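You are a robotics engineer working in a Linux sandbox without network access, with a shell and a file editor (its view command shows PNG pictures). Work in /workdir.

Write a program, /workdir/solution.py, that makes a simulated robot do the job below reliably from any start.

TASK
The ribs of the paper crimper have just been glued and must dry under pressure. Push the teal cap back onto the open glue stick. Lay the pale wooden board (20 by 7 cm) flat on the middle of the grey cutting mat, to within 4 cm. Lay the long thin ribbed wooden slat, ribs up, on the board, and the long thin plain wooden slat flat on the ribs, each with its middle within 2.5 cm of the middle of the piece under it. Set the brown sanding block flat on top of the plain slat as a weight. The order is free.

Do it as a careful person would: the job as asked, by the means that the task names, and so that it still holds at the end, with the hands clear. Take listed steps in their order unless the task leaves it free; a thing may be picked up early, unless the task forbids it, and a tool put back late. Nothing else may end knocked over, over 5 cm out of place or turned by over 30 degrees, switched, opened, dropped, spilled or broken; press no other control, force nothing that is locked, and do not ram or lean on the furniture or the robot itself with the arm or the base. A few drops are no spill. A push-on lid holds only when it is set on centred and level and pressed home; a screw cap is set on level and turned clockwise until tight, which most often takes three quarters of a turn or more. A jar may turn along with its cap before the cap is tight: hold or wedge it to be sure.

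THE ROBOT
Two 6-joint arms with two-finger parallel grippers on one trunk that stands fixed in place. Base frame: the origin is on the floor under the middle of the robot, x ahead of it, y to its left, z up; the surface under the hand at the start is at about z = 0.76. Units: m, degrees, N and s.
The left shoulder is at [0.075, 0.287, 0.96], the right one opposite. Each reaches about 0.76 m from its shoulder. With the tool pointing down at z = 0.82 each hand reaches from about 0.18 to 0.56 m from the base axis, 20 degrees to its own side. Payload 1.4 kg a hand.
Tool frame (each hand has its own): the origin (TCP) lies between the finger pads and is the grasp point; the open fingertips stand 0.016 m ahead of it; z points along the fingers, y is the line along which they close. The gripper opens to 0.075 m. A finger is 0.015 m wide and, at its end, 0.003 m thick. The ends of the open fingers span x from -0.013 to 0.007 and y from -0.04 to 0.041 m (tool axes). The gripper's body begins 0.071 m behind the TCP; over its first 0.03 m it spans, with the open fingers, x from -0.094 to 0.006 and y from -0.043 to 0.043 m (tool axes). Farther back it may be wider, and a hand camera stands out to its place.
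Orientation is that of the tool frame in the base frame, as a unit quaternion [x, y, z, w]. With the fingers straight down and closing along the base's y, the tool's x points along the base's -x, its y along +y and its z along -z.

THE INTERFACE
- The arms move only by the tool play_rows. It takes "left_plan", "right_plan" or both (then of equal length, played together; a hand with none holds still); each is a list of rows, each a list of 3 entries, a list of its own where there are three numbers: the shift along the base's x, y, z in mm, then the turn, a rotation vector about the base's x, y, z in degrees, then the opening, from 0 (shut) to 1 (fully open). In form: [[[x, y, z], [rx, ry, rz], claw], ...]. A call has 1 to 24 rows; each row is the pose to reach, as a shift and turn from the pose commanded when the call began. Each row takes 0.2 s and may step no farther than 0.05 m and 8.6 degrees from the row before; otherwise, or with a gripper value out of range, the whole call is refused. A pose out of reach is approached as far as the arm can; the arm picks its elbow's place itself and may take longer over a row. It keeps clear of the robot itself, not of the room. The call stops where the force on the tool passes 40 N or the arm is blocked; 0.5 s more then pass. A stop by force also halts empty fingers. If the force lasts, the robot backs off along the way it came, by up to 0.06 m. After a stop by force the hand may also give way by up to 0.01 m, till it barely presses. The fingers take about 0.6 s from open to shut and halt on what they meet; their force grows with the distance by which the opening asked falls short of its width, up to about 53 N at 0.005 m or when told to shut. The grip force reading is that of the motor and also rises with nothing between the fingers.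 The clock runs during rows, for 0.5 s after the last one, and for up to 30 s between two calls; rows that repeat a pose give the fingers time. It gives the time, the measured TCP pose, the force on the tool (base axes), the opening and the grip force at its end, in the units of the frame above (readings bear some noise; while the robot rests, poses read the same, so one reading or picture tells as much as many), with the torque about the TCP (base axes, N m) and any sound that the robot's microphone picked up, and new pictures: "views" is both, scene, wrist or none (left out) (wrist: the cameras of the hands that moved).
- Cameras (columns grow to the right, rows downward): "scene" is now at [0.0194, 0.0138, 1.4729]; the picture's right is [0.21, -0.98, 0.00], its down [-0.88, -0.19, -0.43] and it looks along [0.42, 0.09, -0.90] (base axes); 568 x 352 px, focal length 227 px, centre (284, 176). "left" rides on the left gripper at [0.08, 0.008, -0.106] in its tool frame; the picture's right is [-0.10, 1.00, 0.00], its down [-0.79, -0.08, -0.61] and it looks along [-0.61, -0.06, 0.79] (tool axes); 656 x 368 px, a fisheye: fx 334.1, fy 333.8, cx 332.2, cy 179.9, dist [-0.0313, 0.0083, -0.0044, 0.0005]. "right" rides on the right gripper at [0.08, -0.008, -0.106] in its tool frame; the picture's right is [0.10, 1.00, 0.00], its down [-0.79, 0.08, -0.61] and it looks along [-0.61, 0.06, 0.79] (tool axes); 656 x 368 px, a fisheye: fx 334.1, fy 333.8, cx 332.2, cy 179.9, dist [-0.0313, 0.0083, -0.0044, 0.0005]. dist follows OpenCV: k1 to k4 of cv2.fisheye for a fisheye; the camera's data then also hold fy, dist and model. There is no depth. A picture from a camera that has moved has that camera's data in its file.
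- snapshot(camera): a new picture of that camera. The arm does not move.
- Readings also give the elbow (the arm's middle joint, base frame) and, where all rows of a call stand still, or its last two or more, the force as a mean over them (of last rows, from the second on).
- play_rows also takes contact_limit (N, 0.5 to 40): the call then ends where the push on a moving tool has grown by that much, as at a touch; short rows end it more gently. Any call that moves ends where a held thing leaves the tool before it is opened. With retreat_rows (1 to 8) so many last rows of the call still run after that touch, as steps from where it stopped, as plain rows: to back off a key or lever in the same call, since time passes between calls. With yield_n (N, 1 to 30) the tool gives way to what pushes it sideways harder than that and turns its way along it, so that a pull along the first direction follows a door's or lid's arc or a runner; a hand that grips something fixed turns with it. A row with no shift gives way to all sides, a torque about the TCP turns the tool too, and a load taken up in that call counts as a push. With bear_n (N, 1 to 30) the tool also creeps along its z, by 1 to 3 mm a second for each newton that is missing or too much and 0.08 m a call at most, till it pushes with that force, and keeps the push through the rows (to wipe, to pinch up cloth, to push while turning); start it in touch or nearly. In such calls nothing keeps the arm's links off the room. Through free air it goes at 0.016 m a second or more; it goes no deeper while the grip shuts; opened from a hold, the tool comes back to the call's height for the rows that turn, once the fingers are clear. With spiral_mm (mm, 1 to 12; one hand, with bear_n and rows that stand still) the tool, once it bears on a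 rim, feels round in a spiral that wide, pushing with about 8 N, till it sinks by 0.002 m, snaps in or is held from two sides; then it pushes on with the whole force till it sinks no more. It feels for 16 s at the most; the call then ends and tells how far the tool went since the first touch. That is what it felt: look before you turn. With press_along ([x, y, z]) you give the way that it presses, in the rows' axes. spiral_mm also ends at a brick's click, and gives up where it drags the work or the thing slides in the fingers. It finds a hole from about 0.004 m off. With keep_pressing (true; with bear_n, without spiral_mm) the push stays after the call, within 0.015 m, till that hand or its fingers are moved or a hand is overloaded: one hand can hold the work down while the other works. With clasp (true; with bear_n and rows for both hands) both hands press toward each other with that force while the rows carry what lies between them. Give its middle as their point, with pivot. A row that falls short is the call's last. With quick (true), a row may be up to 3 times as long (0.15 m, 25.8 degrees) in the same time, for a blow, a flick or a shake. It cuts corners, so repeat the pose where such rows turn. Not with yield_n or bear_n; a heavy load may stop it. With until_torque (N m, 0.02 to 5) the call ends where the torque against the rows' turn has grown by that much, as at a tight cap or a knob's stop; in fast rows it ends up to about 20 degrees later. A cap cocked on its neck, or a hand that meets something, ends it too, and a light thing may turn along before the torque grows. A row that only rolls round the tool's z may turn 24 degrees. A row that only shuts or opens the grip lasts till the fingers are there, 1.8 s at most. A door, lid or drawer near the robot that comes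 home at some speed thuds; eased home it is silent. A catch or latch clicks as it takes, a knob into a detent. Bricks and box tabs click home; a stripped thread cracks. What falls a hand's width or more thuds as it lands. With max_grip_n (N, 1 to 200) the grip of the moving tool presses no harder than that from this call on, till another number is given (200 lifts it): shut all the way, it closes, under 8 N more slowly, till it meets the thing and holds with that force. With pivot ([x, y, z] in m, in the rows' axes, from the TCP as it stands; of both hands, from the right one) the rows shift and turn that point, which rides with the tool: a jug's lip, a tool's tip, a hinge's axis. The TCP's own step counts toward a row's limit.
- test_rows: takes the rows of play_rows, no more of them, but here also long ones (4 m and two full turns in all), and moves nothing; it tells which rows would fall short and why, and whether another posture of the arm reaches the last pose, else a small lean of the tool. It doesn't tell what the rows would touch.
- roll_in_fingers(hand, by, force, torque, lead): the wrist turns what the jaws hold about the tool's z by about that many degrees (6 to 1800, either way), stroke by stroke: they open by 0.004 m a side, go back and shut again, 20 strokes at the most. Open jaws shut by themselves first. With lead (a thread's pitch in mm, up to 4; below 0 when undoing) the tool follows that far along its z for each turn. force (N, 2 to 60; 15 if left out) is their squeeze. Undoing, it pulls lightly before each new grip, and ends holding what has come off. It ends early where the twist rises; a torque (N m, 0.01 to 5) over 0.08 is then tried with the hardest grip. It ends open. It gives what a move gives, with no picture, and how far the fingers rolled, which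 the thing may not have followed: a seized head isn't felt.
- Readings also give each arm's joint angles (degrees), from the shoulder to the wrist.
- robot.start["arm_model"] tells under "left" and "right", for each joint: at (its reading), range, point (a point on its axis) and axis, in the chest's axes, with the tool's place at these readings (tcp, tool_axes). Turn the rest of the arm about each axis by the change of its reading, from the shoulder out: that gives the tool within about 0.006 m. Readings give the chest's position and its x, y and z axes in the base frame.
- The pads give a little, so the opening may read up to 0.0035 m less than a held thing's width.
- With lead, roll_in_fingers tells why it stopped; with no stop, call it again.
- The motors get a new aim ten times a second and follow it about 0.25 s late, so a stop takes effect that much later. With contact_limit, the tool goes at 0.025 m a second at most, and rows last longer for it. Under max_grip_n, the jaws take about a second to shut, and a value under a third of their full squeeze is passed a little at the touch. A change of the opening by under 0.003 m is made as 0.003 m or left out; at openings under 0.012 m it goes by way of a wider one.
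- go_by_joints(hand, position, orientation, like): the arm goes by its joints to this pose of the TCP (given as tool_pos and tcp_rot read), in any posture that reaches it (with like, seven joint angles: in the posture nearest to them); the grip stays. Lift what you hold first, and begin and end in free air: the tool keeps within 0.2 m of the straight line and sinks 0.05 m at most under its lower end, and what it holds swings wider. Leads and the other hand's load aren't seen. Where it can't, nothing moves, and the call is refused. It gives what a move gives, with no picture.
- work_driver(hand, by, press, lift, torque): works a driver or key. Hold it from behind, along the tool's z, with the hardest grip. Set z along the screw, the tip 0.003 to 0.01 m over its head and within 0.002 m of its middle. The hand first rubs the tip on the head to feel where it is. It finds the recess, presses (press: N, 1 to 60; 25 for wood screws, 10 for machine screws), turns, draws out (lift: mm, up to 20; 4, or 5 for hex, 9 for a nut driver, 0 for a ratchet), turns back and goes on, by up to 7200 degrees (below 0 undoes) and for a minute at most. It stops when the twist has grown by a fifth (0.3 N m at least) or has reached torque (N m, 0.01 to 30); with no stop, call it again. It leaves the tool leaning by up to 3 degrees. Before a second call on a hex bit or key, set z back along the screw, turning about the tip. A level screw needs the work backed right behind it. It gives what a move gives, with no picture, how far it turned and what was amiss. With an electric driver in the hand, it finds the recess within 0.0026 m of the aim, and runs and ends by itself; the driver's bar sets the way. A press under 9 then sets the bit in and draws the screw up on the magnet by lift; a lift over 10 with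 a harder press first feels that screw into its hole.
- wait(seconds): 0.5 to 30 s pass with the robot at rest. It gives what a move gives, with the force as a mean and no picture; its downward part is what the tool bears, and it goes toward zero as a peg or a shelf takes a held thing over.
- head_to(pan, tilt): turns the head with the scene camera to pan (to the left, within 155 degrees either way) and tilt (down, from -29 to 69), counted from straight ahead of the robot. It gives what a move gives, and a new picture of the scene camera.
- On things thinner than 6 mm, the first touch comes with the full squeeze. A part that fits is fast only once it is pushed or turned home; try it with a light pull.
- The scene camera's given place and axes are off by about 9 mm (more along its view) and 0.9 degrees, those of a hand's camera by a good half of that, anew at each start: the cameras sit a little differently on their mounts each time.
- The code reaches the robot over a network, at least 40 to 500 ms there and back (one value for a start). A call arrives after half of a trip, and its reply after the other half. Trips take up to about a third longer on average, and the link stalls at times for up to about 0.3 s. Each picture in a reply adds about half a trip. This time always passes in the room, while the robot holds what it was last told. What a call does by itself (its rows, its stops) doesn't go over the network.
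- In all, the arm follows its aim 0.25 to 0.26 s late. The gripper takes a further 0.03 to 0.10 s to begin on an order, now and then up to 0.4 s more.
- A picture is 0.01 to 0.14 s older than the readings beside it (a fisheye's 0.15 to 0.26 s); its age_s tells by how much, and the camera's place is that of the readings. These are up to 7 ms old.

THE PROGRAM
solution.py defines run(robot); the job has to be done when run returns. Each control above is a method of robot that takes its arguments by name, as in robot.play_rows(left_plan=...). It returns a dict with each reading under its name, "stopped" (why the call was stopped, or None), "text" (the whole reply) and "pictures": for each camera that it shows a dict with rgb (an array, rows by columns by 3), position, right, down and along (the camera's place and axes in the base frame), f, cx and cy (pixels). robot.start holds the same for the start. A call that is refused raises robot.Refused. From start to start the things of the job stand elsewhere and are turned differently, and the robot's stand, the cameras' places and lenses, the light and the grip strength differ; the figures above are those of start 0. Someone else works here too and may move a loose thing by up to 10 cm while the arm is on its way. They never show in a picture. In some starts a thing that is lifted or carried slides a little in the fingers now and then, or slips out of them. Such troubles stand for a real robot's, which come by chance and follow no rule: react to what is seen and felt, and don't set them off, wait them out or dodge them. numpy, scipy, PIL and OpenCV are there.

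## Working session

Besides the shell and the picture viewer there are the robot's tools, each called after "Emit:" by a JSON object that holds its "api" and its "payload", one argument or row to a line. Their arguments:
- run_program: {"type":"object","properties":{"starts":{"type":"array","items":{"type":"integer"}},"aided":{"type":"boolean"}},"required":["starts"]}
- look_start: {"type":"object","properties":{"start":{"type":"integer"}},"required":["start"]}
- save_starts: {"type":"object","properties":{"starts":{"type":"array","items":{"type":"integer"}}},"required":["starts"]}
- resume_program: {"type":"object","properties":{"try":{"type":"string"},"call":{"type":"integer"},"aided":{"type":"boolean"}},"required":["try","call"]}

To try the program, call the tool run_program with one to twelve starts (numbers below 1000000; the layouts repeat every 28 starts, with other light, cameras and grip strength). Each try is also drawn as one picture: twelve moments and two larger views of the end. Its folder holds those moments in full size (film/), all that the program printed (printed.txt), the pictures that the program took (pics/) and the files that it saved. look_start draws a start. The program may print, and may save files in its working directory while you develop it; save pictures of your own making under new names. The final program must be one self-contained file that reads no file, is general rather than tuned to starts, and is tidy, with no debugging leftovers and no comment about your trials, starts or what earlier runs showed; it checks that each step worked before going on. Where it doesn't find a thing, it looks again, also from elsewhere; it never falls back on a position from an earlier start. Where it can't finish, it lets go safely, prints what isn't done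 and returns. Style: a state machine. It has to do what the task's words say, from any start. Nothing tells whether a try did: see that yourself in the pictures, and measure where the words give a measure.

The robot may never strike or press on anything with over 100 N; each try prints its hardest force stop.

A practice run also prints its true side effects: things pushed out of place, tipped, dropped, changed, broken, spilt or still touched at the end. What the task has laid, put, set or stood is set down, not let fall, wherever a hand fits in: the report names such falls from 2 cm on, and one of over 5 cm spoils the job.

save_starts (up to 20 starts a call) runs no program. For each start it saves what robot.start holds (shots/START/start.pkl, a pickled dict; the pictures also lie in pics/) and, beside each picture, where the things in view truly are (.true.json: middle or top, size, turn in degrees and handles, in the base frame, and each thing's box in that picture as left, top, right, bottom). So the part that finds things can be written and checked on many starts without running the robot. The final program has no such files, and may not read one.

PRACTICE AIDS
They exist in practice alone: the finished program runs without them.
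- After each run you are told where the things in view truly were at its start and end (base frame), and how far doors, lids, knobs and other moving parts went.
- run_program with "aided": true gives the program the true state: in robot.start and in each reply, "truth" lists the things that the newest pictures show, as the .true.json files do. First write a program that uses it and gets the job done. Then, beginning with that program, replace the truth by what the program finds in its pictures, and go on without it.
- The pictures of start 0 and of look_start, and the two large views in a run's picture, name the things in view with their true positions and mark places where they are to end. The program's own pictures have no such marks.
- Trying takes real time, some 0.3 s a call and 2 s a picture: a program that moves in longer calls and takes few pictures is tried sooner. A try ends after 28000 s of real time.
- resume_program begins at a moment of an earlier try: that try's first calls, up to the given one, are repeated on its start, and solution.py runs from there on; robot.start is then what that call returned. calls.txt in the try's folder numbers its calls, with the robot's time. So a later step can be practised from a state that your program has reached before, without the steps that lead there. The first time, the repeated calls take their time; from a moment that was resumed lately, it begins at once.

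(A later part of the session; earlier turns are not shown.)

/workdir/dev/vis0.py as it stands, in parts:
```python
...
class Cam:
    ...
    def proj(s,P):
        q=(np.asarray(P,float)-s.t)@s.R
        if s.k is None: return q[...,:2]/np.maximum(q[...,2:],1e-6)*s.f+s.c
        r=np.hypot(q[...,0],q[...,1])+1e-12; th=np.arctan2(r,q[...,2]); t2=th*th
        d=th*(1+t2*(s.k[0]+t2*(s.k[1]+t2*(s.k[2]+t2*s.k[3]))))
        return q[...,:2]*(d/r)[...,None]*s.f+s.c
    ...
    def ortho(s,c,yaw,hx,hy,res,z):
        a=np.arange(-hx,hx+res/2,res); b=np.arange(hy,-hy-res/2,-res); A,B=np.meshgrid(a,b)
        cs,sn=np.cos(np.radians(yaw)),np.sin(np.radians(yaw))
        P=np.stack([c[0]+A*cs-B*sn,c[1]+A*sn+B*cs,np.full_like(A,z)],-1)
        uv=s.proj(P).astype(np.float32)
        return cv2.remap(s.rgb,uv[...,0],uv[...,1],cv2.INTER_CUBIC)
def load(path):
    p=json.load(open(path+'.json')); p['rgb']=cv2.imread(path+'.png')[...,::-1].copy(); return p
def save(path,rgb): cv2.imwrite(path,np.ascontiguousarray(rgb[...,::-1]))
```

View /tmp/m.png

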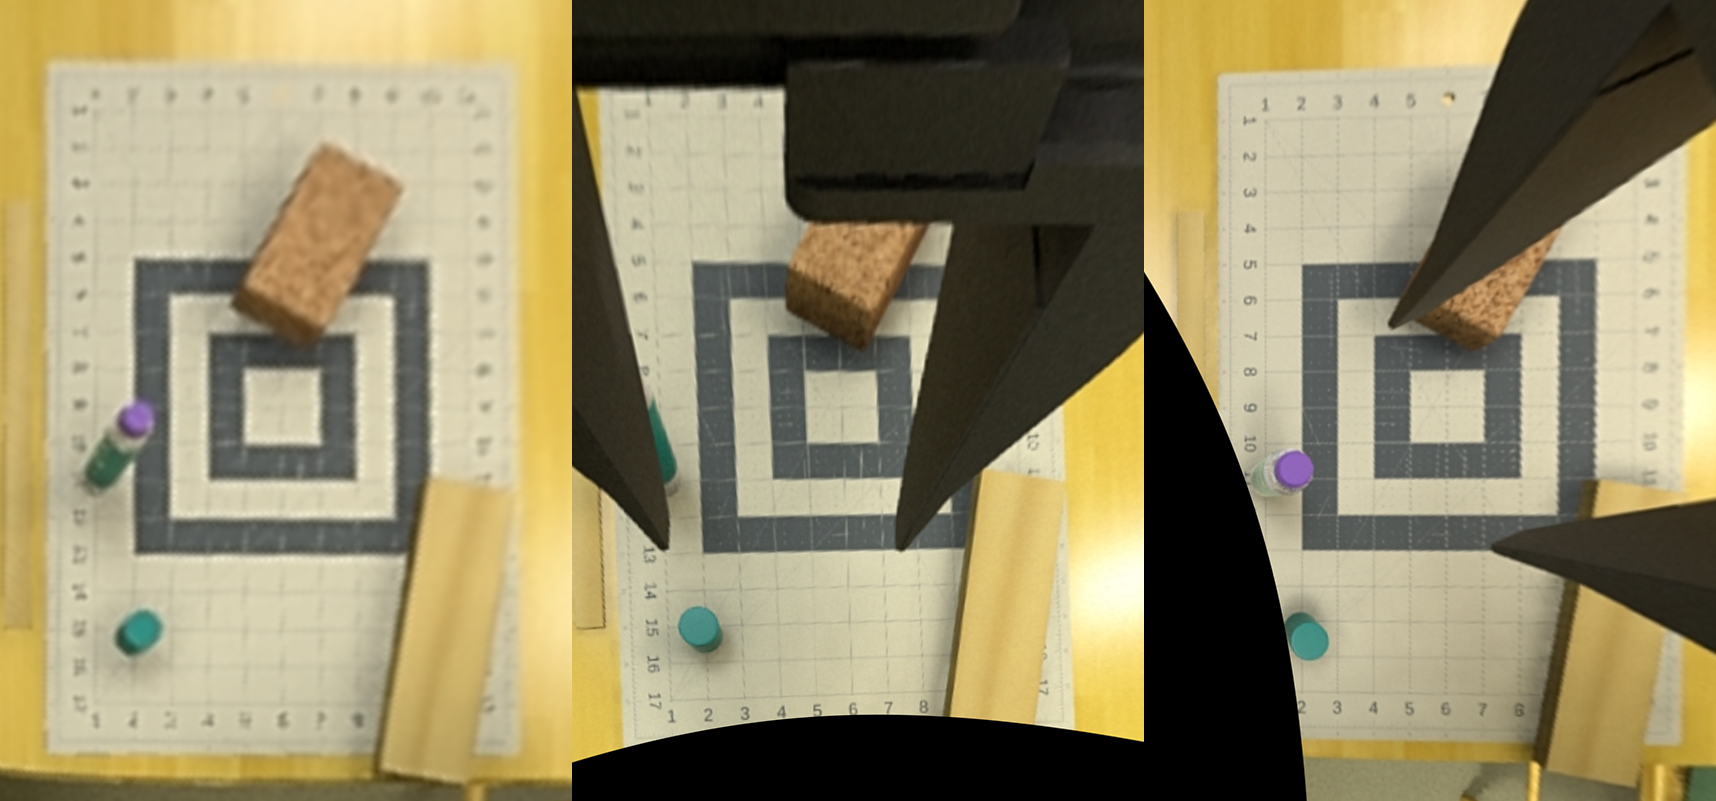

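```bash
cd /workdir; cat > /tmp/a.py <<'E'
import sys; sys.path.insert(0,'/workdir/dev')
from vis0 import *
ims=[]
for s in range(4,28):
    c=['left','right'][s%2]
    im=load(f'shots/{s}/pics/000_{c}')['rgb']; ims.append(cv2.resize(im,(492,276),interpolation=cv2.INTER_AREA))
save('/tmp/m.png',np.vstack([np.hstack(ims[i:i+4]) for i in range(0,24,4)]))
E
python3 /tmp/a.py
```

```text
(no output)
```

View /tmp/m.png

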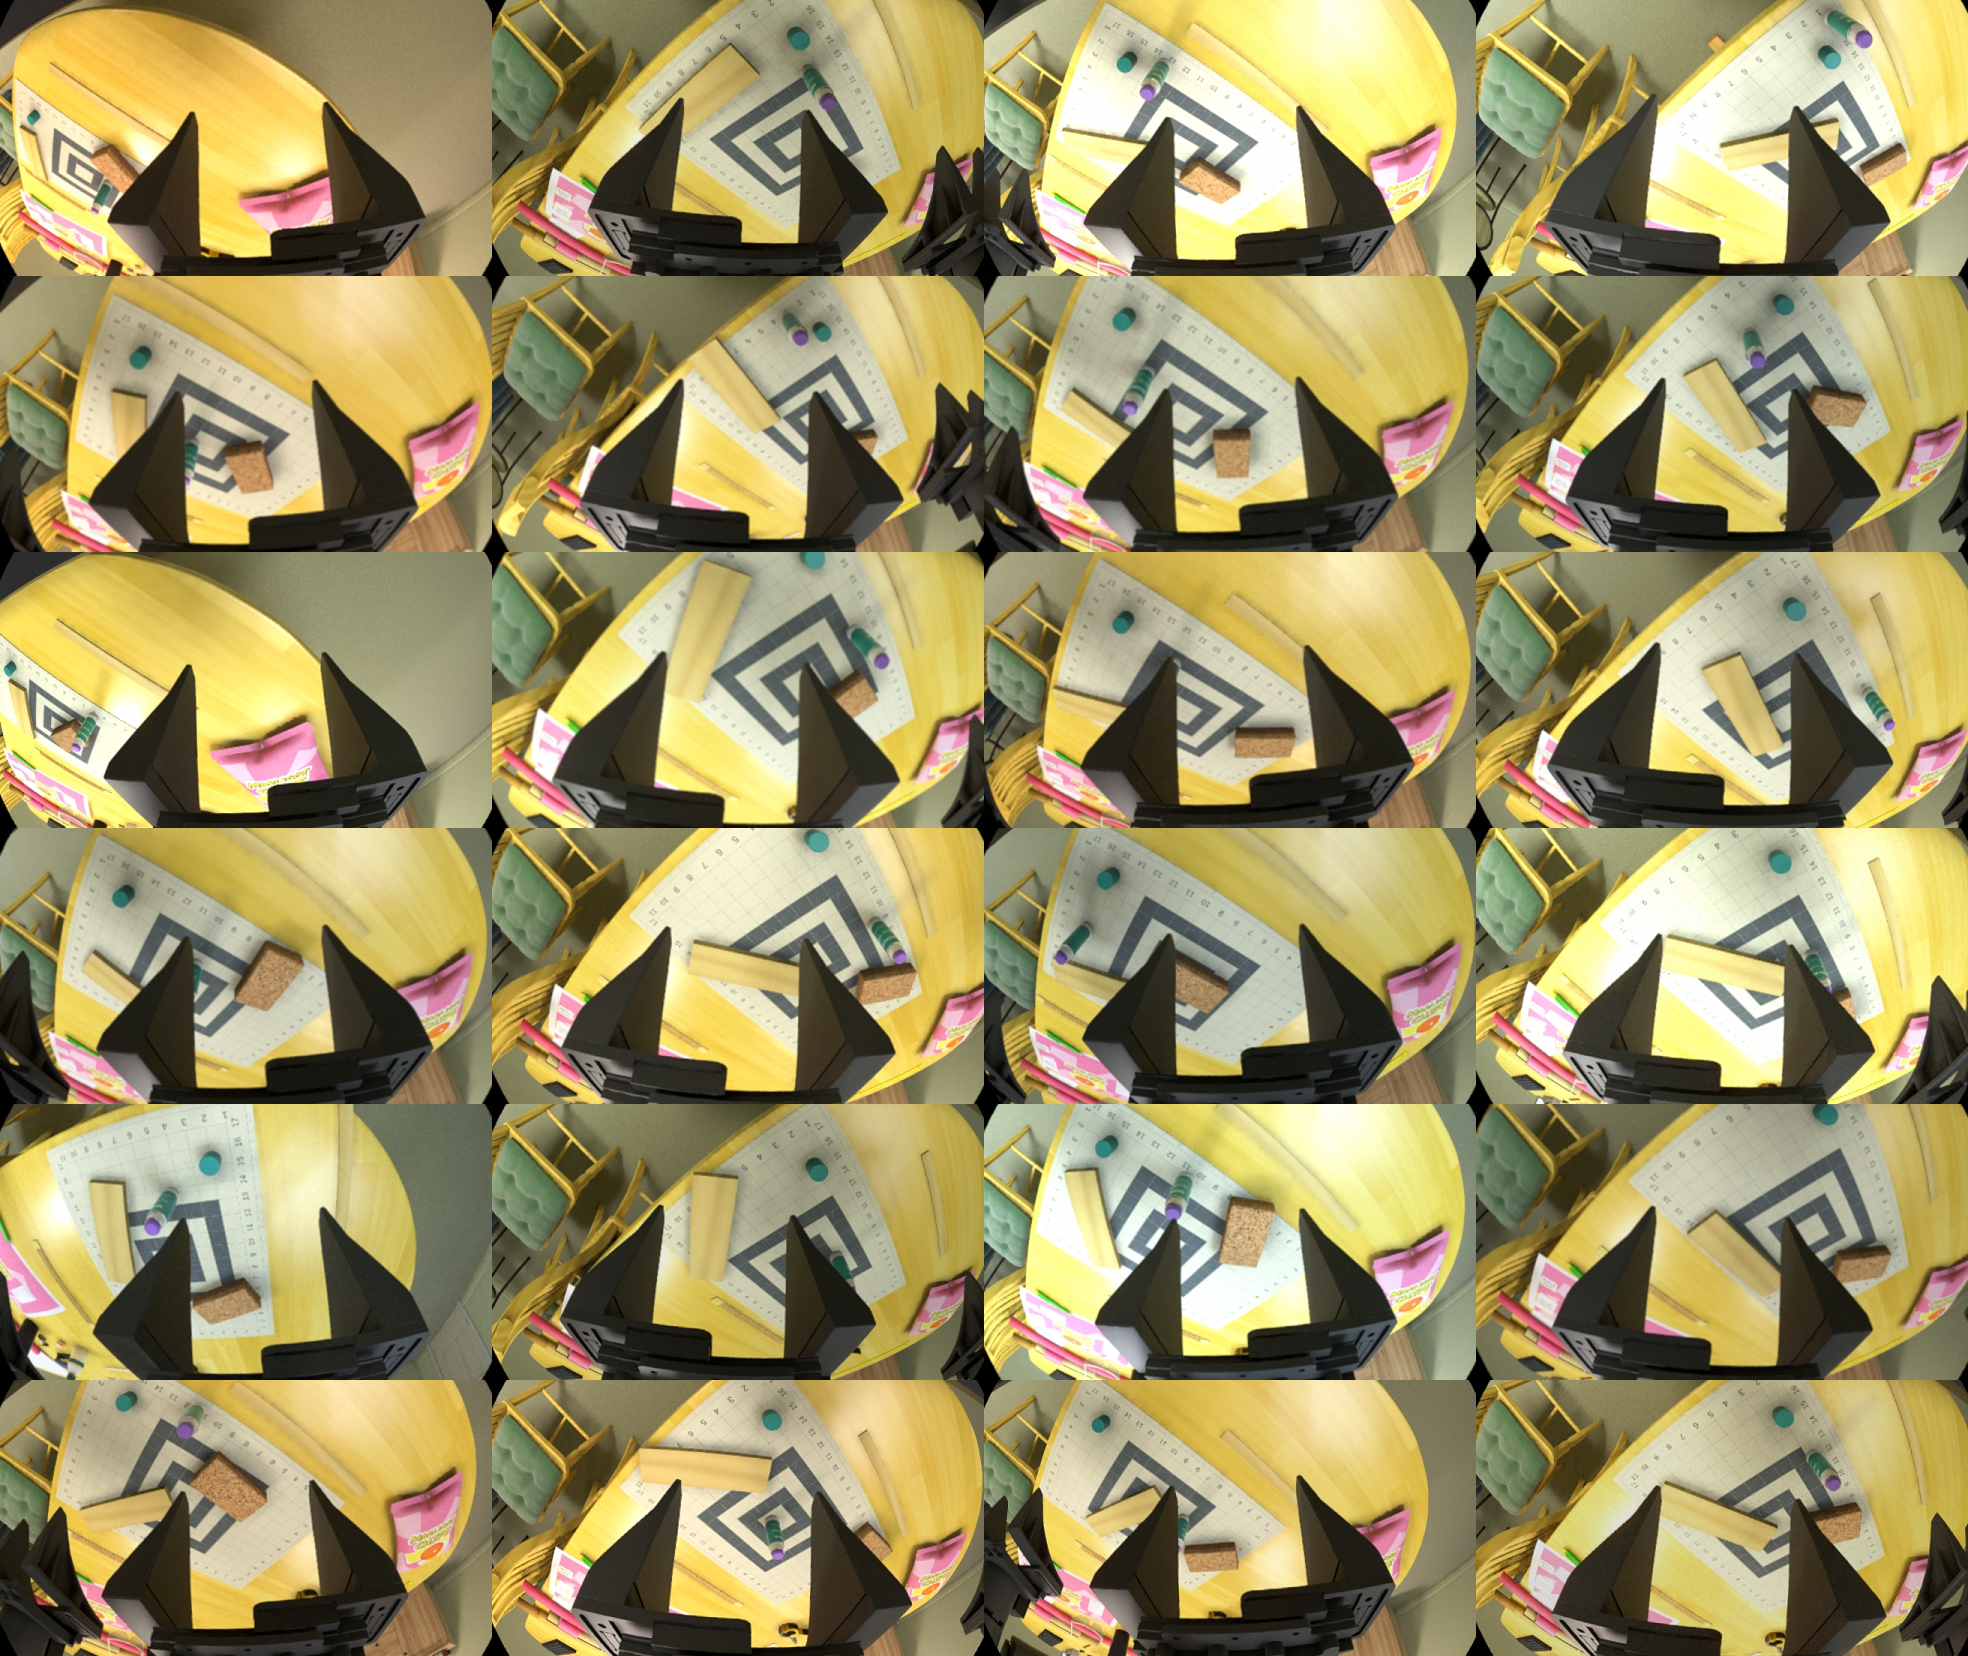

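```bash
cd /workdir; cat > dev/pnp0.py <<'E'
from vis0 import *
import copy
INCH=0.0254; HX,HY=0.161,0.237
def Rz(a): a=np.radians(a); return np.array([[np.cos(a),-np.sin(a),0],[np.sin(a),np.cos(a),0],[0,0,1]])
def mat_marks(step=0.005):
    P=[];N=[];K=[]
    def side(hx,hy,sg,kind):
        for n,t,a,b in (((1,0),(0,1),hx,hy),((-1,0),(0,1),hx,hy),((0,1),(1,0),hy,hx),((0,-1),(1,0),hy,hx)):
            for s in np.arange(-b+0.004,b-0.003,step):
                P.append((n[0]*a+t[0]*s,n[1]*a+t[1]*s,0));N.append((n[0]*sg,n[1]*sg,0));K.append(kind)
    for k,sg in ((1,-1),(2,1),(3,-1),(4,1)): side(k*INCH,k*INCH,sg,0)
    side(HX,HY,1,1)
    for i in range(-5,6):
        for j in np.arange(-8,8)+.5:
            if abs(i)>4 or abs(j)>4:
                for d in (-.2,.2): P.append((i*INCH,(j+d)*INCH,0));N.append((1,0,0));K.append(2)
    for j in range(-8,9):
        for i in np.arange(-5,5)+.5:
            if abs(i)>4 or abs(j)>4:
                for d in (-.2,.2): P.append(((i+d)*INCH,j*INCH,0));N.append((0,1,0));K.append(2)
    return np.array(P),np.array(N,float),np.array(K)
MP,MN,MK=mat_marks()
def samp(img,uv):
    sh=uv.shape[:-1]; u=uv.reshape(-1,uv.shape[-2],2).astype(np.float32)
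    o=cv2.remap(img,u[...,0],u[...,1],cv2.INTER_LINEAR,borderMode=cv2.BORDER_REPLICATE)
    return o.reshape(sh+img.shape[2:])
def feats(rgb):
    f=cv2.GaussianBlur(rgb.astype(np.float32),(0,0),0.7)
    lum=f.mean(2); yel=(f[...,0]+f[...,1]-2*f[...,2])/(f[...,0]+f[...,1]+20)
    return lum,yel
def moved(cam,d):
    c=copy.copy(cam); c.t=cam.t+d[:3]; c.R=Ro.from_rotvec(d[3:]).as_matrix()@cam.R; return c
def coarse(cam,mat,bad):
    res=0.004; lum,yel=feats(cam.rgb)
    grey=(yel<0.3)&~bad
    ref=cv2.GaussianBlur(cv2.dilate(np.where(bad,0,lum).astype(np.float32),np.ones((41,41))),(0,0),12)
    rel=lum/(ref+1)
    ev=np.stack([grey&(rel>0.72),(yel<0.08)&(rel<0.62)&~bad,(yel>0.42)&~bad],-1).astype(np.float32)
    c=copy.copy(cam); c.rgb=ev
    O=np.clip(c.ortho(mat[:2],mat[3],HX+.1,HY+.1,res,mat[2]),0,1)
    best=None
    a=np.arange(-HX-.02,HX+.02+res/2,res); b=np.arange(HY+.02,-HY-.02-res/2,-res); A,B=np.meshgrid(a,b)
    for sc in (.9,.95,1,1.05,1.1):
        for an in (-6,-3,0,3,6):
            cs,sn=np.cos(np.radians(an)),np.sin(np.radians(an))
            X=(A*cs+B*sn)/sc; Y=(-A*sn+B*cs)/sc
            m=np.maximum(abs(X),abs(Y))/INCH; dark=((m>1)&(m<2))|((m>3)&(m<4)); ins=(abs(X)<HX)&(abs(Y)<HY)
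            T=np.stack([np.where(dark,-2,np.where(ins,np.where(m<4,1,.3),-.5)),np.where(dark,2,np.where(ins,-2,0)),np.where(ins,-.3,.5)],-1).astype(np.float32)
            S=cv2.matchTemplate(O,T,cv2.TM_CCORR); _,v,_,(i,j)=cv2.minMaxLoc(S)
            if best is None or v>best[0]: best=(v,sc,an,(i-(S.shape[1]-1)/2)*res,-(j-(S.shape[0]-1)/2)*res)
    v,sc,an,dx,dy=best
    M=np.array(mat[:3]); seen=M+Rz(mat[3])@[dx,dy,0]
    c=copy.copy(cam); c.R=Rz(-an)@cam.R; c.t=M+Rz(-an)@(cam.t-seen)/sc
    return c,best
def refine(cam,prior,mat,bad,sig=(0.02,0.08),radii=(12,8,5,3,3,2),dbg=None):
    lum,yel=feats(cam.rgb); ll=np.log(lum+8); H,W=lum.shape
    R=Rz(mat[3]); P=MP@R.T+mat[:3]; N=MN@R.T; T=np.cross(N,[0,0,1])
    Wp=np.diag([1/sig[0]**2]*3+[1/sig[1]**2]*3); badf=bad.astype(np.float32)
    for r in radii:
        uv=cam.proj(P); t=cam.proj(P+T*1e-3)-uv; nn=cam.proj(P+N*1e-3)-uv
        t/=np.linalg.norm(t,axis=1)[:,None]; n=np.stack([-t[:,1],t[:,0]],1); sc=(n*nn).sum(1); n*=np.sign(sc)[:,None]; sc=abs(sc)
        ok=(uv[:,0]>3)&(uv[:,0]<W-4)&(uv[:,1]>3)&(uv[:,1]<H-4)&((P-cam.t)@cam.R[:,2]>0)&(sc*25>4)
        ok&=(MK!=2)|((r<=3)&(sc*25>10))
        i=np.flatnonzero(ok)
        if len(i)<10: return None
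        s=np.arange(-r-2,r+2.01,.5)
        g=uv[i,None,None]+s[None,None,:,None]*n[i,None,None]+np.array([-2.,0,2])[None,:,None,None]*t[i,None,None]
        L=samp(ll,g).mean(1); Y=samp(yel,g).mean(1); Bd=samp(badf,g).max(1)>0
        k=MK[i,None]
        resp=np.where(k==0,(L[:,8:]+L[:,6:-2]-L[:,2:-6]-L[:,:-8])/2/0.5*(np.maximum(Y[:,8:],Y[:,:-8])<0.3),np.where(k==1,(Y[:,8:]+Y[:,6:-2]-Y[:,2:-6]-Y[:,:-8])/2/0.25*(Y[:,:-8]<0.35),(np.minimum(L[:,8:],L[:,:-8])-L[:,4:-4])/0.03*(Y[:,4:-4]<0.3)))
        resp[Bd[:,8:]|Bd[:,:-8]|Bd[:,4:-4]]=0
        resp[abs(s[4:-4])[None]>np.maximum(sc[i,None]*22,2)]=0
        j=np.clip(resp.argmax(1),1,resp.shape[1]-2); ar=np.arange(len(i))
        a,b,c=resp[ar,j-1],resp[ar,j],resp[ar,j+1]
        good=(b>0.5)&(b>=a)&(b>=c)&(a>0)&(c>0)
        off=s[4:-4][j]+.5*np.clip((a-c)/(2*np.minimum(a-2*b+c,-1e-6)),-.5,.5)
        seen=(~Bd.all(1)).sum()
        i=i[good]; tgt=uv[i]+n[i]*off[good,None]; n=n[i]; w0=np.array([1,.4,.6])[MK[i]]
        if len(i)<10: return None
        for it in range(4):
            u0=cam.proj(P[i]); e=((tgt-u0)*n).sum(1)
            J=np.stack([((moved(cam,np.eye(6)[q]*1e-5).proj(P[i])-u0)*n).sum(1)/1e-5 for q in range(6)],1)
            cut=max(r*[1.5,1,.6,.4][it],0.8); w=w0*np.clip(1-(e/cut)**2,0,1)**2/max(r/3,1)**2
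            d0=np.r_[cam.t-prior.t,Ro.from_matrix(cam.R@prior.R.T).as_rotvec()]
            A=J.T@(J*w[:,None]); d=np.linalg.solve(A+Wp,J.T@(w*e)-Wp@d0); cam=moved(cam,d)
    inl=abs(e)<0.8
    cam.info=A; cam.stat=(int(seen),[int((inl&(MK[i]==q)).sum()) for q in range(3)],float(np.sqrt((e[inl]**2).mean()))); cam.pts=(i[inl],tgt[inl],n[inl],e[inl])
    return cam
def fingermask(rgb):
    f=cv2.GaussianBlur(rgb.astype(np.float32),(0,0),1.2); m=((f.max(2)<60)|((f.max(2)<95)&(f[...,0]>f[...,2]+4))).astype(np.uint8)
    m=cv2.morphologyEx(m,cv2.MORPH_OPEN,np.ones((3,3)))
    return cv2.dilate(m,np.ones((5,5)))>0
def solve(p,mat):
    c0=Cam(p); bad=fingermask(c0.rgb)
    c,b=coarse(c0,mat,bad); return c0,refine(c,c0,mat,bad)
def draw(c,mat):
    im=c.rgb.copy(); P=MP@Rz(mat[3]).T+mat[:3]
    for k,u in enumerate(c.proj(P)):
        if abs(u).max()<2000: cv2.circle(im,tuple(int(x) for x in np.round(u)),1 if k in c.pts[0] else 0,(255,0,0) if k in c.pts[0] else (0,0,255),-1)
    return im
def truemat(s):
    for t in json.load(open(f'/workdir/shots/{s%28}/pics/000_scene.true.json'))['things']:
        if 'top' in t and t['name']=='cutting mat': return np.r_[t['top'],t['yaw']]
if __name__=='__main__':
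    import time
    for s in range(28):
        mat=truemat(s); line='%2d'%s
        for cam in ['left','right']:
            t=time.time(); c0,c=solve(load(f'/workdir/shots/{s}/pics/000_{cam}'),mat)
            if c is None: line+=' FAIL'; continue
            line+=' | %s %s %s %.2f'%(((c.t-c0.t)*1000).round(0),np.degrees(Ro.from_matrix(c.R@c0.R.T).as_rotvec()).round(1),c.stat[1],c.stat[2])
        print(line,round(time.time()-t,2))
E
cd dev; python3 pnp0.py
```

```text
 0 | [10.  6. -7.] [ 1.7  0.6 -2.2] [236, 199, 103] 0.27 | [ -6.  15. -15.] [ 2.8 -3.4 -2.9] [203, 184, 96] 0.30 0.6
 1 | [0. 6. 9.] [ 0.2  1.7 -0.2] [168, 216, 123] 0.27 | [ 2. 10.  1.] [-2.1 -1.  -2.1] [191, 185, 134] 0.26 0.64
 2 | [-6. -5. -9.] [-0.3 -2.8  0.8] [212, 226, 66] 0.30 | [ 0.  2. -4.] [-0.9 -2.6  0.7] [167, 197, 85] 0.30 0.59
 3 | [-19.   3.   5.] [-0.1 -4.2  0.4] [169, 239, 96] 0.25 | [-8. 11. -7.] [-1.5 -2.8 -1.6] [184, 228, 74] 0.24 0.58
 4 | [ 0.  2. -3.] [-4.  -1.6 -1.3] [266, 161, 1] 0.37 | [-7. -0.  0.] [-1.1 -0.6 -2.2] [223, 190, 85] 0.24 0.58
 5 | [10.  4.  9.] [2.  3.1 2.5] [254, 171, 96] 0.30 | [-4. -3.  5.] [ 1.8 -1.   0.6] [268, 199, 97] 0.28 0.59
 6 | [ 0. -0. -2.] [ 0.9 -0.6 -0. ] [187, 225, 29] 0.32 | [ 4.  2. -2.] [-1.4 -1.  -2.1] [221, 160, 38] 0.42 0.57
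 7 | [-2.  0. 13.] [-0.4  1.6 -1.4] [195, 191, 17] 0.34 | [ -1.   7. -12.] [ 3.3 -4.4 -5. ] [156, 186, 88] 0.27 0.64
 8 | [ 7. 11. -3.] [ 0.7  1.4 -4.8] [168, 205, 30] 0.42 | [-4.  8. -1.] [-1.  -0.6 -3.2] [211, 197, 103] 0.24 0.6
 9 | [-8.  3.  9.] [-1.6 -1.5 -1.3] [236, 140, 73] 0.32 | [-3.  2. -6.] [ 0.1 -0.9 -1.7] [240, 187, 36] 0.37 0.58
10 | [-3. -6. -3.] [ 1.3 -2.6  1.6] [223, 209, 52] 0.41 | [15. -0. -8.] [-2.4  1.6  0.9] [192, 196, 132] 0.29 0.6
11 | [14.  4. -9.] [ 1.6  0.5 -2.1] [159, 256, 119] 0.25 | [-2.  1. -1.] [ 0.9 -0.8 -2.3] [174, 212, 97] 0.31 0.58
12 | [ 4. -4. -1.] [-1.2  0.5 -0.6] [235, 115, 1] 0.31 | [-3.  6. -7.] [-2.1 -3.5  2. ] [235, 195, 109] 0.30 0.65
13 | [-0. -0. -2.] [ 1.2 -1.3 -0.6] [259, 200, 129] 0.27 | [ 7. -3. -6.] [1.3 2.2 1.7] [235, 145, 41] 0.46 0.57
14 | [ 1. -5. -4.] [-0.7 -2.2 -0.9] [225, 193, 57] 0.39 | [0. 1. 3.] [-1.6 -0.3  3.5] [174, 196, 97] 0.29 0.57
15 | [8. 1. 3.] [ 1.6  3.  -2.3] [56, 258, 54] 0.24 | [ 20. -10.   2.] [-1.9  4.   0.8] [140, 195, 123] 0.29 0.57
16 | [ 8.  3. -2.] [ 1.   0.8 -3. ] [187, 228, 51] 0.37 | [-1. -6.  6.] [-1.4  3.  -0.8] [200, 217, 76] 0.34 0.57
17 | [4. 4. 1.] [ 1.4 -2.  -0. ] [214, 126, 8] 0.26 | [ 5.  4. -5.] [-1.6 -0.6 -0.2] [208, 173, 127] 0.31 0.57
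18 | [9. 5. 5.] [ 1.2  1.8 -2.9] [189, 192, 114] 0.32 | [-12.   3.  -5.] [ 0.4 -2.9 -1.1] [183, 210, 144] 0.27 0.57
19 | [-1. -6. -9.] [-0.7 -0.1 -0.7] [187, 212, 102] 0.31 | [ 2. -7. -1.] [-2.2  0.3  3.6] [200, 195, 97] 0.34 0.56
20 | [10.  4. -3.] [ 1.   2.5 -0.6] [125, 217, 115] 0.30 | [18.  3. -7.] [-4.1  3.7  1.6] [173, 220, 170] 0.27 0.57
21 | [-3. -5. -6.] [-2.4 -4.2  2.8] [255, 212, 139] 0.29 | [-3. 10. -1.] [ 1.  -1.4  0.4] [211, 202, 127] 0.26 0.57
22 | [-7. -8.  3.] [ 0.1 -1.2  1.3] [211, 203, 36] 0.35 | [-13.  -1.   1.] [ 0.3 -1.9  2. ] [272, 180, 18] 0.38 0.61
23 | [-4. -6. -4.] [ 1.7 -0.1  2.9] [216, 225, 134] 0.25 | [ 1. -2. -3.] [ 0.1 -0.7  2.1] [207, 186, 121] 0.36 0.57
24 | [-1. -1.  2.] [ 2.6 -1.5 -1.3] [132, 199, 152] 0.27 | [ 2. -3.  0.] [ 0.6 -1.   3.8] [183, 172, 148] 0.28 0.65
25 | [7. 3. 1.] [ 0.3 -0.1  0.3] [172, 234, 11] 0.38 | [ 6. -3. -6.] [ 1.1  0.2 -0.9] [271, 195, 99] 0.25 0.57
26 | [-2. -8.  8.] [-0.4 -0.5  4.3] [173, 227, 103] 0.24 | [ 5.  4. -5.] [-5.2  0.3  1.9] [220, 193, 86] 0.39 0.57
27 | [ 6.  6. -1.] [3.1 2.9 1.8] [50, 220, 85] 0.22 | [ 6. -6. -6.] [-0.8  1.8  2.1] [123, 188, 123] 0.25 0.57
```

```bash
cd /workdir; cat > dev/base1.py <<'E'
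import numpy as np, pickle, time
from scipy.spatial.transform import Rotation as Ro
np.set_printoptions(precision=4,suppress=True,linewidth=200)
def rot(ax,a):
    x,y,z=ax; c,s=np.cos(a),np.sin(a); C=1-c
    return np.array([[c+x*x*C,x*y*C-z*s,x*z*C+y*s],[y*x*C+z*s,c+y*y*C,y*z*C-x*s],[z*x*C-y*s,z*y*C+x*s,c+z*z*C]])
X_,Y_,Z_=np.eye(3); rad=np.radians
def tool(az,tilt,lean=0): return rot(Z_,rad(az))@rot(X_,rad(lean))@rot(Y_,-rad(tilt))@np.diag([-1.,1,-1])
L1=0.264; L2=np.hypot(0.245,0.06); A2=np.arctan2(0.06,0.245); L3=0.074; L4=0.1663; OFF=0.044
SIDE={'left':1,'right':-1}
LO=np.array([-148,-88,2,-88,2,-118]);HI=np.array([173,118,175,88,178,118])
def ik(h,p,R):
    side=SIDE[h]
    W=p-L4*R[:,2]-OFF*R[:,0]
    d=W[:2]-np.array([0.06,0.3*side]); az=np.arctan2(d[1],d[0]); r=np.hypot(*d)
    Rl=rot(Z_,-az)@R; z=Rl[:,2]
    pitch=np.arctan2(z[0],-z[2]); pitch=np.pi/2-pitch; yaw=np.arcsin(np.clip(z[1],-1,1))
    Rw=rot(Z_,-yaw)@rot(Y_,-pitch)@Rl
    roll=np.arctan2(Rw[1,0],-Rw[2,0])
    a=r-0.02-L3*np.cos(pitch); b=W[2]-0.96+L3*np.sin(pitch); D=np.hypot(a,b)
    bend=np.arccos(np.clip((D*D-L1*L1-L2*L2)/(2*L1*L2),-1,1))
    q2=np.arctan2(a,b)-np.arctan2(L2*np.sin(bend),L1+L2*np.cos(bend)); q3=bend+A2
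    return np.degrees([-side*az,q2,q3,pitch+np.pi/2-q2-q3,np.pi/2+side*yaw,-side*roll]),D
def fk(h,q,full=False):
    s=SIDE[h]; q=rad(q); P=[];A=[]
    R=rot(Z_,-s*q[0]); p=np.array([.06,.3*s,.96]); P.append(p);A.append(-s*Z_)
    p=p+R@[.02,0,0]; P.append(p);A.append(R[:,1]); R=R@rot(Y_,q[1])
    p=p+R@[0,0,L1]; P.append(p);A.append(R[:,1]); R=R@rot(Y_,q[2]-np.pi/2)
    p=p+R@[.245,0,.06]; P.append(p);A.append(R[:,1]); R=R@rot(Y_,q[3])
    p=p+R@[L3,0,0]; P.append(p);A.append(s*R[:,2]); R=R@rot(Z_,s*(q[4]-np.pi/2))
    P.append(p);A.append(-s*R[:,0]); R=R@rot(X_,-s*q[5])
    p=p+R@[L4,0,-OFF]; R=R@np.array([[0,0,1.],[0,1,0],[-1,0,0]])
    return (p,R,np.array(P),np.array(A)) if full else (p,R)
def ok(h,p,R,Dm=0.508,m=4):
    q,D=ik(h,p,R); return D<=Dm and (q>LO+m).all() and (q<HI-m).all()
def rv(R): return np.degrees(Ro.from_matrix(R).as_rotvec())
class X:
    def __init__(s,robot):
        s.r=robot; s.last=robot.start; s.claw={'left':1.,'right':1.}
        s.cmd={h:s.pose(h) for h in SIDE}; s.log=[('start',robot.start,dict(s.cmd))]
    def pose(s,h): return np.array(s.last[h+'_tool_pos']),Ro.from_quat(s.last[h+'_tcp_rot']).as_matrix()
    def keep(s,tag,r):
        if 'left_tool_pos' in r: s.last=r
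        s.log.append((tag,r,dict(s.cmd))); return r
    def play(s,h,poses,claw=None,views='none',tag='',quiet=False,**kw):
        if claw is not None: s.claw[h]=claw
        while poses:
            part,poses=poses[:24],poses[24:]; p0,R0=s.cmd[h]
            rows=[[list((p-p0)*1000),list(rv(R@R0.T)),s.claw[h]] for p,R in part]
            r=s.r.play_rows(**{h+'_plan':rows},views='none' if poses else views,**kw); s.cmd[h]=part[-1]; s.keep(tag,r)
            if r['stopped'] or 'out of reach' in r['text']: print('!!',[l for l in r['text'].split('\n') if 'reach' in l or 'stop' in l]); s.cmd[h]=s.pose(h); break
        p1,R1=s.pose(h); p,R=part[-1]
        if not quiet: print(tag,h,'t',r['time_s'],'p',p1,'err',((p1-p)*1000).round(1),rv(R1@R.T).round(1),'F',r[h+'_wrist_force'],'op',r[h+'_opening'],r[h+'_grasp_force'],r['stopped'])
        return r
    def move(s,h,p,R,hold=1,**kw):
        q0=ik(h,*s.cmd[h])[0]; q1=ik(h,np.array(p),R)[0]
        for n in range(1,80):
            P=[fk(h,q0+(q1-q0)*k/n) for k in range(n+1)]
            if all(np.linalg.norm(a[0]-b[0])<.042 and np.linalg.norm(rv(a[1]@b[1].T))<7.5 for a,b in zip(P,P[1:])): break
        return s.play(h,P[1:]+[P[-1]]*hold,**kw)
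    def line(s,h,p,R=None,step=.02,hold=1,**kw):
        p0,R0=s.cmd[h]; p=np.array(p,float); R=R0 if R is None else R; w=rad(rv(R@R0.T))
        n=int(max(1,np.ceil(np.linalg.norm(p-p0)/step),np.ceil(np.linalg.norm(w)/rad(6))))
        P=[(p0+(p-p0)*k/n,Ro.from_rotvec(w*k/n).as_matrix()@R0) for k in range(1,n+1)]
        return s.play(h,P+[P[-1]]*hold,**kw)
    def save(s):
        for t,r,c in s.log:
            for p in r.get('pictures',{}).values(): pass
        pickle.dump(s.log,open('log.pkl','wb'))
E
cat > dev/e2.py <<'E'
def run(robot):
    x=X(robot); rng=np.random.default_rng(int(robot.start['left_tool_pos'][0]*1e4))
    T={t['name']:t for t in robot.start['truth'] if 'centre' in t}
    PARK={'left':([0.22,0.44,1.0],tool(30,10)),'right':([0.25,-0.34,1.02],tool(-5,10))}
    try:
        for h in SIDE: x.move(h,*PARK[h],tag='park')
        for pan,tilt in [(0,60),(-20,55),(20,66)]: r=x.keep('head',robot.head_to(pan=pan,tilt=tilt))
        T.update({t['name']:t for t in r['truth'] if 'centre' in t})
        for h in ['right','left']:
            sd=SIDE[h]; n=0
            while n<16:
                p=np.array([rng.uniform(.27,.6),sd*rng.uniform(-.08,.2),rng.uniform(.895,.95)]); az=rng.uniform(-90,90)-sd*25; t=rng.uniform(-5,36)
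                R=tool(az,t)
                if not ok(h,p,R): continue
                c=p+R@[.08,0,-.106]; v=R@[-.61,0,.79]; m=np.array(T['cutting mat']['centre'])-c
                if v@m/np.linalg.norm(m)<.8: continue
                x.move(h,p,R,views='wrist',tag='pose',claw=[1,1,.5,1,0,1,.27,1][n%8],hold=3); n+=1
            # touch the bare table beside the mat
            m=np.array(T['cutting mat']['centre']); a=np.array([np.cos(rad(T['cutting mat']['yaw'])),np.sin(rad(T['cutting mat']['yaw'])),0]); b=np.array([-a[1],a[0],0]); az=T['cutting mat']['yaw']+90
            p=m-sd*a*.205-b*(.14 if h=='right' else .05)
            for t in (30,15) :
                R=tool(az,t); p[2]=.9
                if not ok(h,p,R,.512): print('skip'); continue
                x.move(h,p,R,claw=.5,tag='over'); p[2]=.81
                x.line(h,p,views='wrist',tag='low')
                for k in range(9):
                    p[2]-=.006; r=x.line(h,p,step=.003,tag='down',views='wrist' if k in(3,6,8) else 'none')
                    if r['stopped']: break
                p[2]=.9; x.line(h,p,tag='up')
            x.move(h,*PARK[h],tag='park',claw=1)
    finally: x.save()
E
cat dev/base1.py dev/e2.py > solution.py; cd dev; python3 -c "
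from base1 import *
for h in SIDE:
  q=np.array([20,40,60,30,70,-40.]); print(ik(h,*fk(h,q)))
st=pickle.load(open('../shots/0/start.pkl','rb'))
for h in SIDE: print(fk(h,np.delete(st[h+'_joint angles'],2))[0],st[h+'_tool_pos'])"
```

```text
(array([ 20.,  40.,  60.,  30.,  70., -40.]), np.float64(0.4748017320860265))
(array([ 20.,  40.,  60.,  30.,  70., -40.]), np.float64(0.4748017320860265))
[0.2587 0.091  1.0043] [0.2583, 0.0911, 1.0043]
[ 0.306  -0.1263  0.9632] [0.3059, -0.1261, 0.9636]
```

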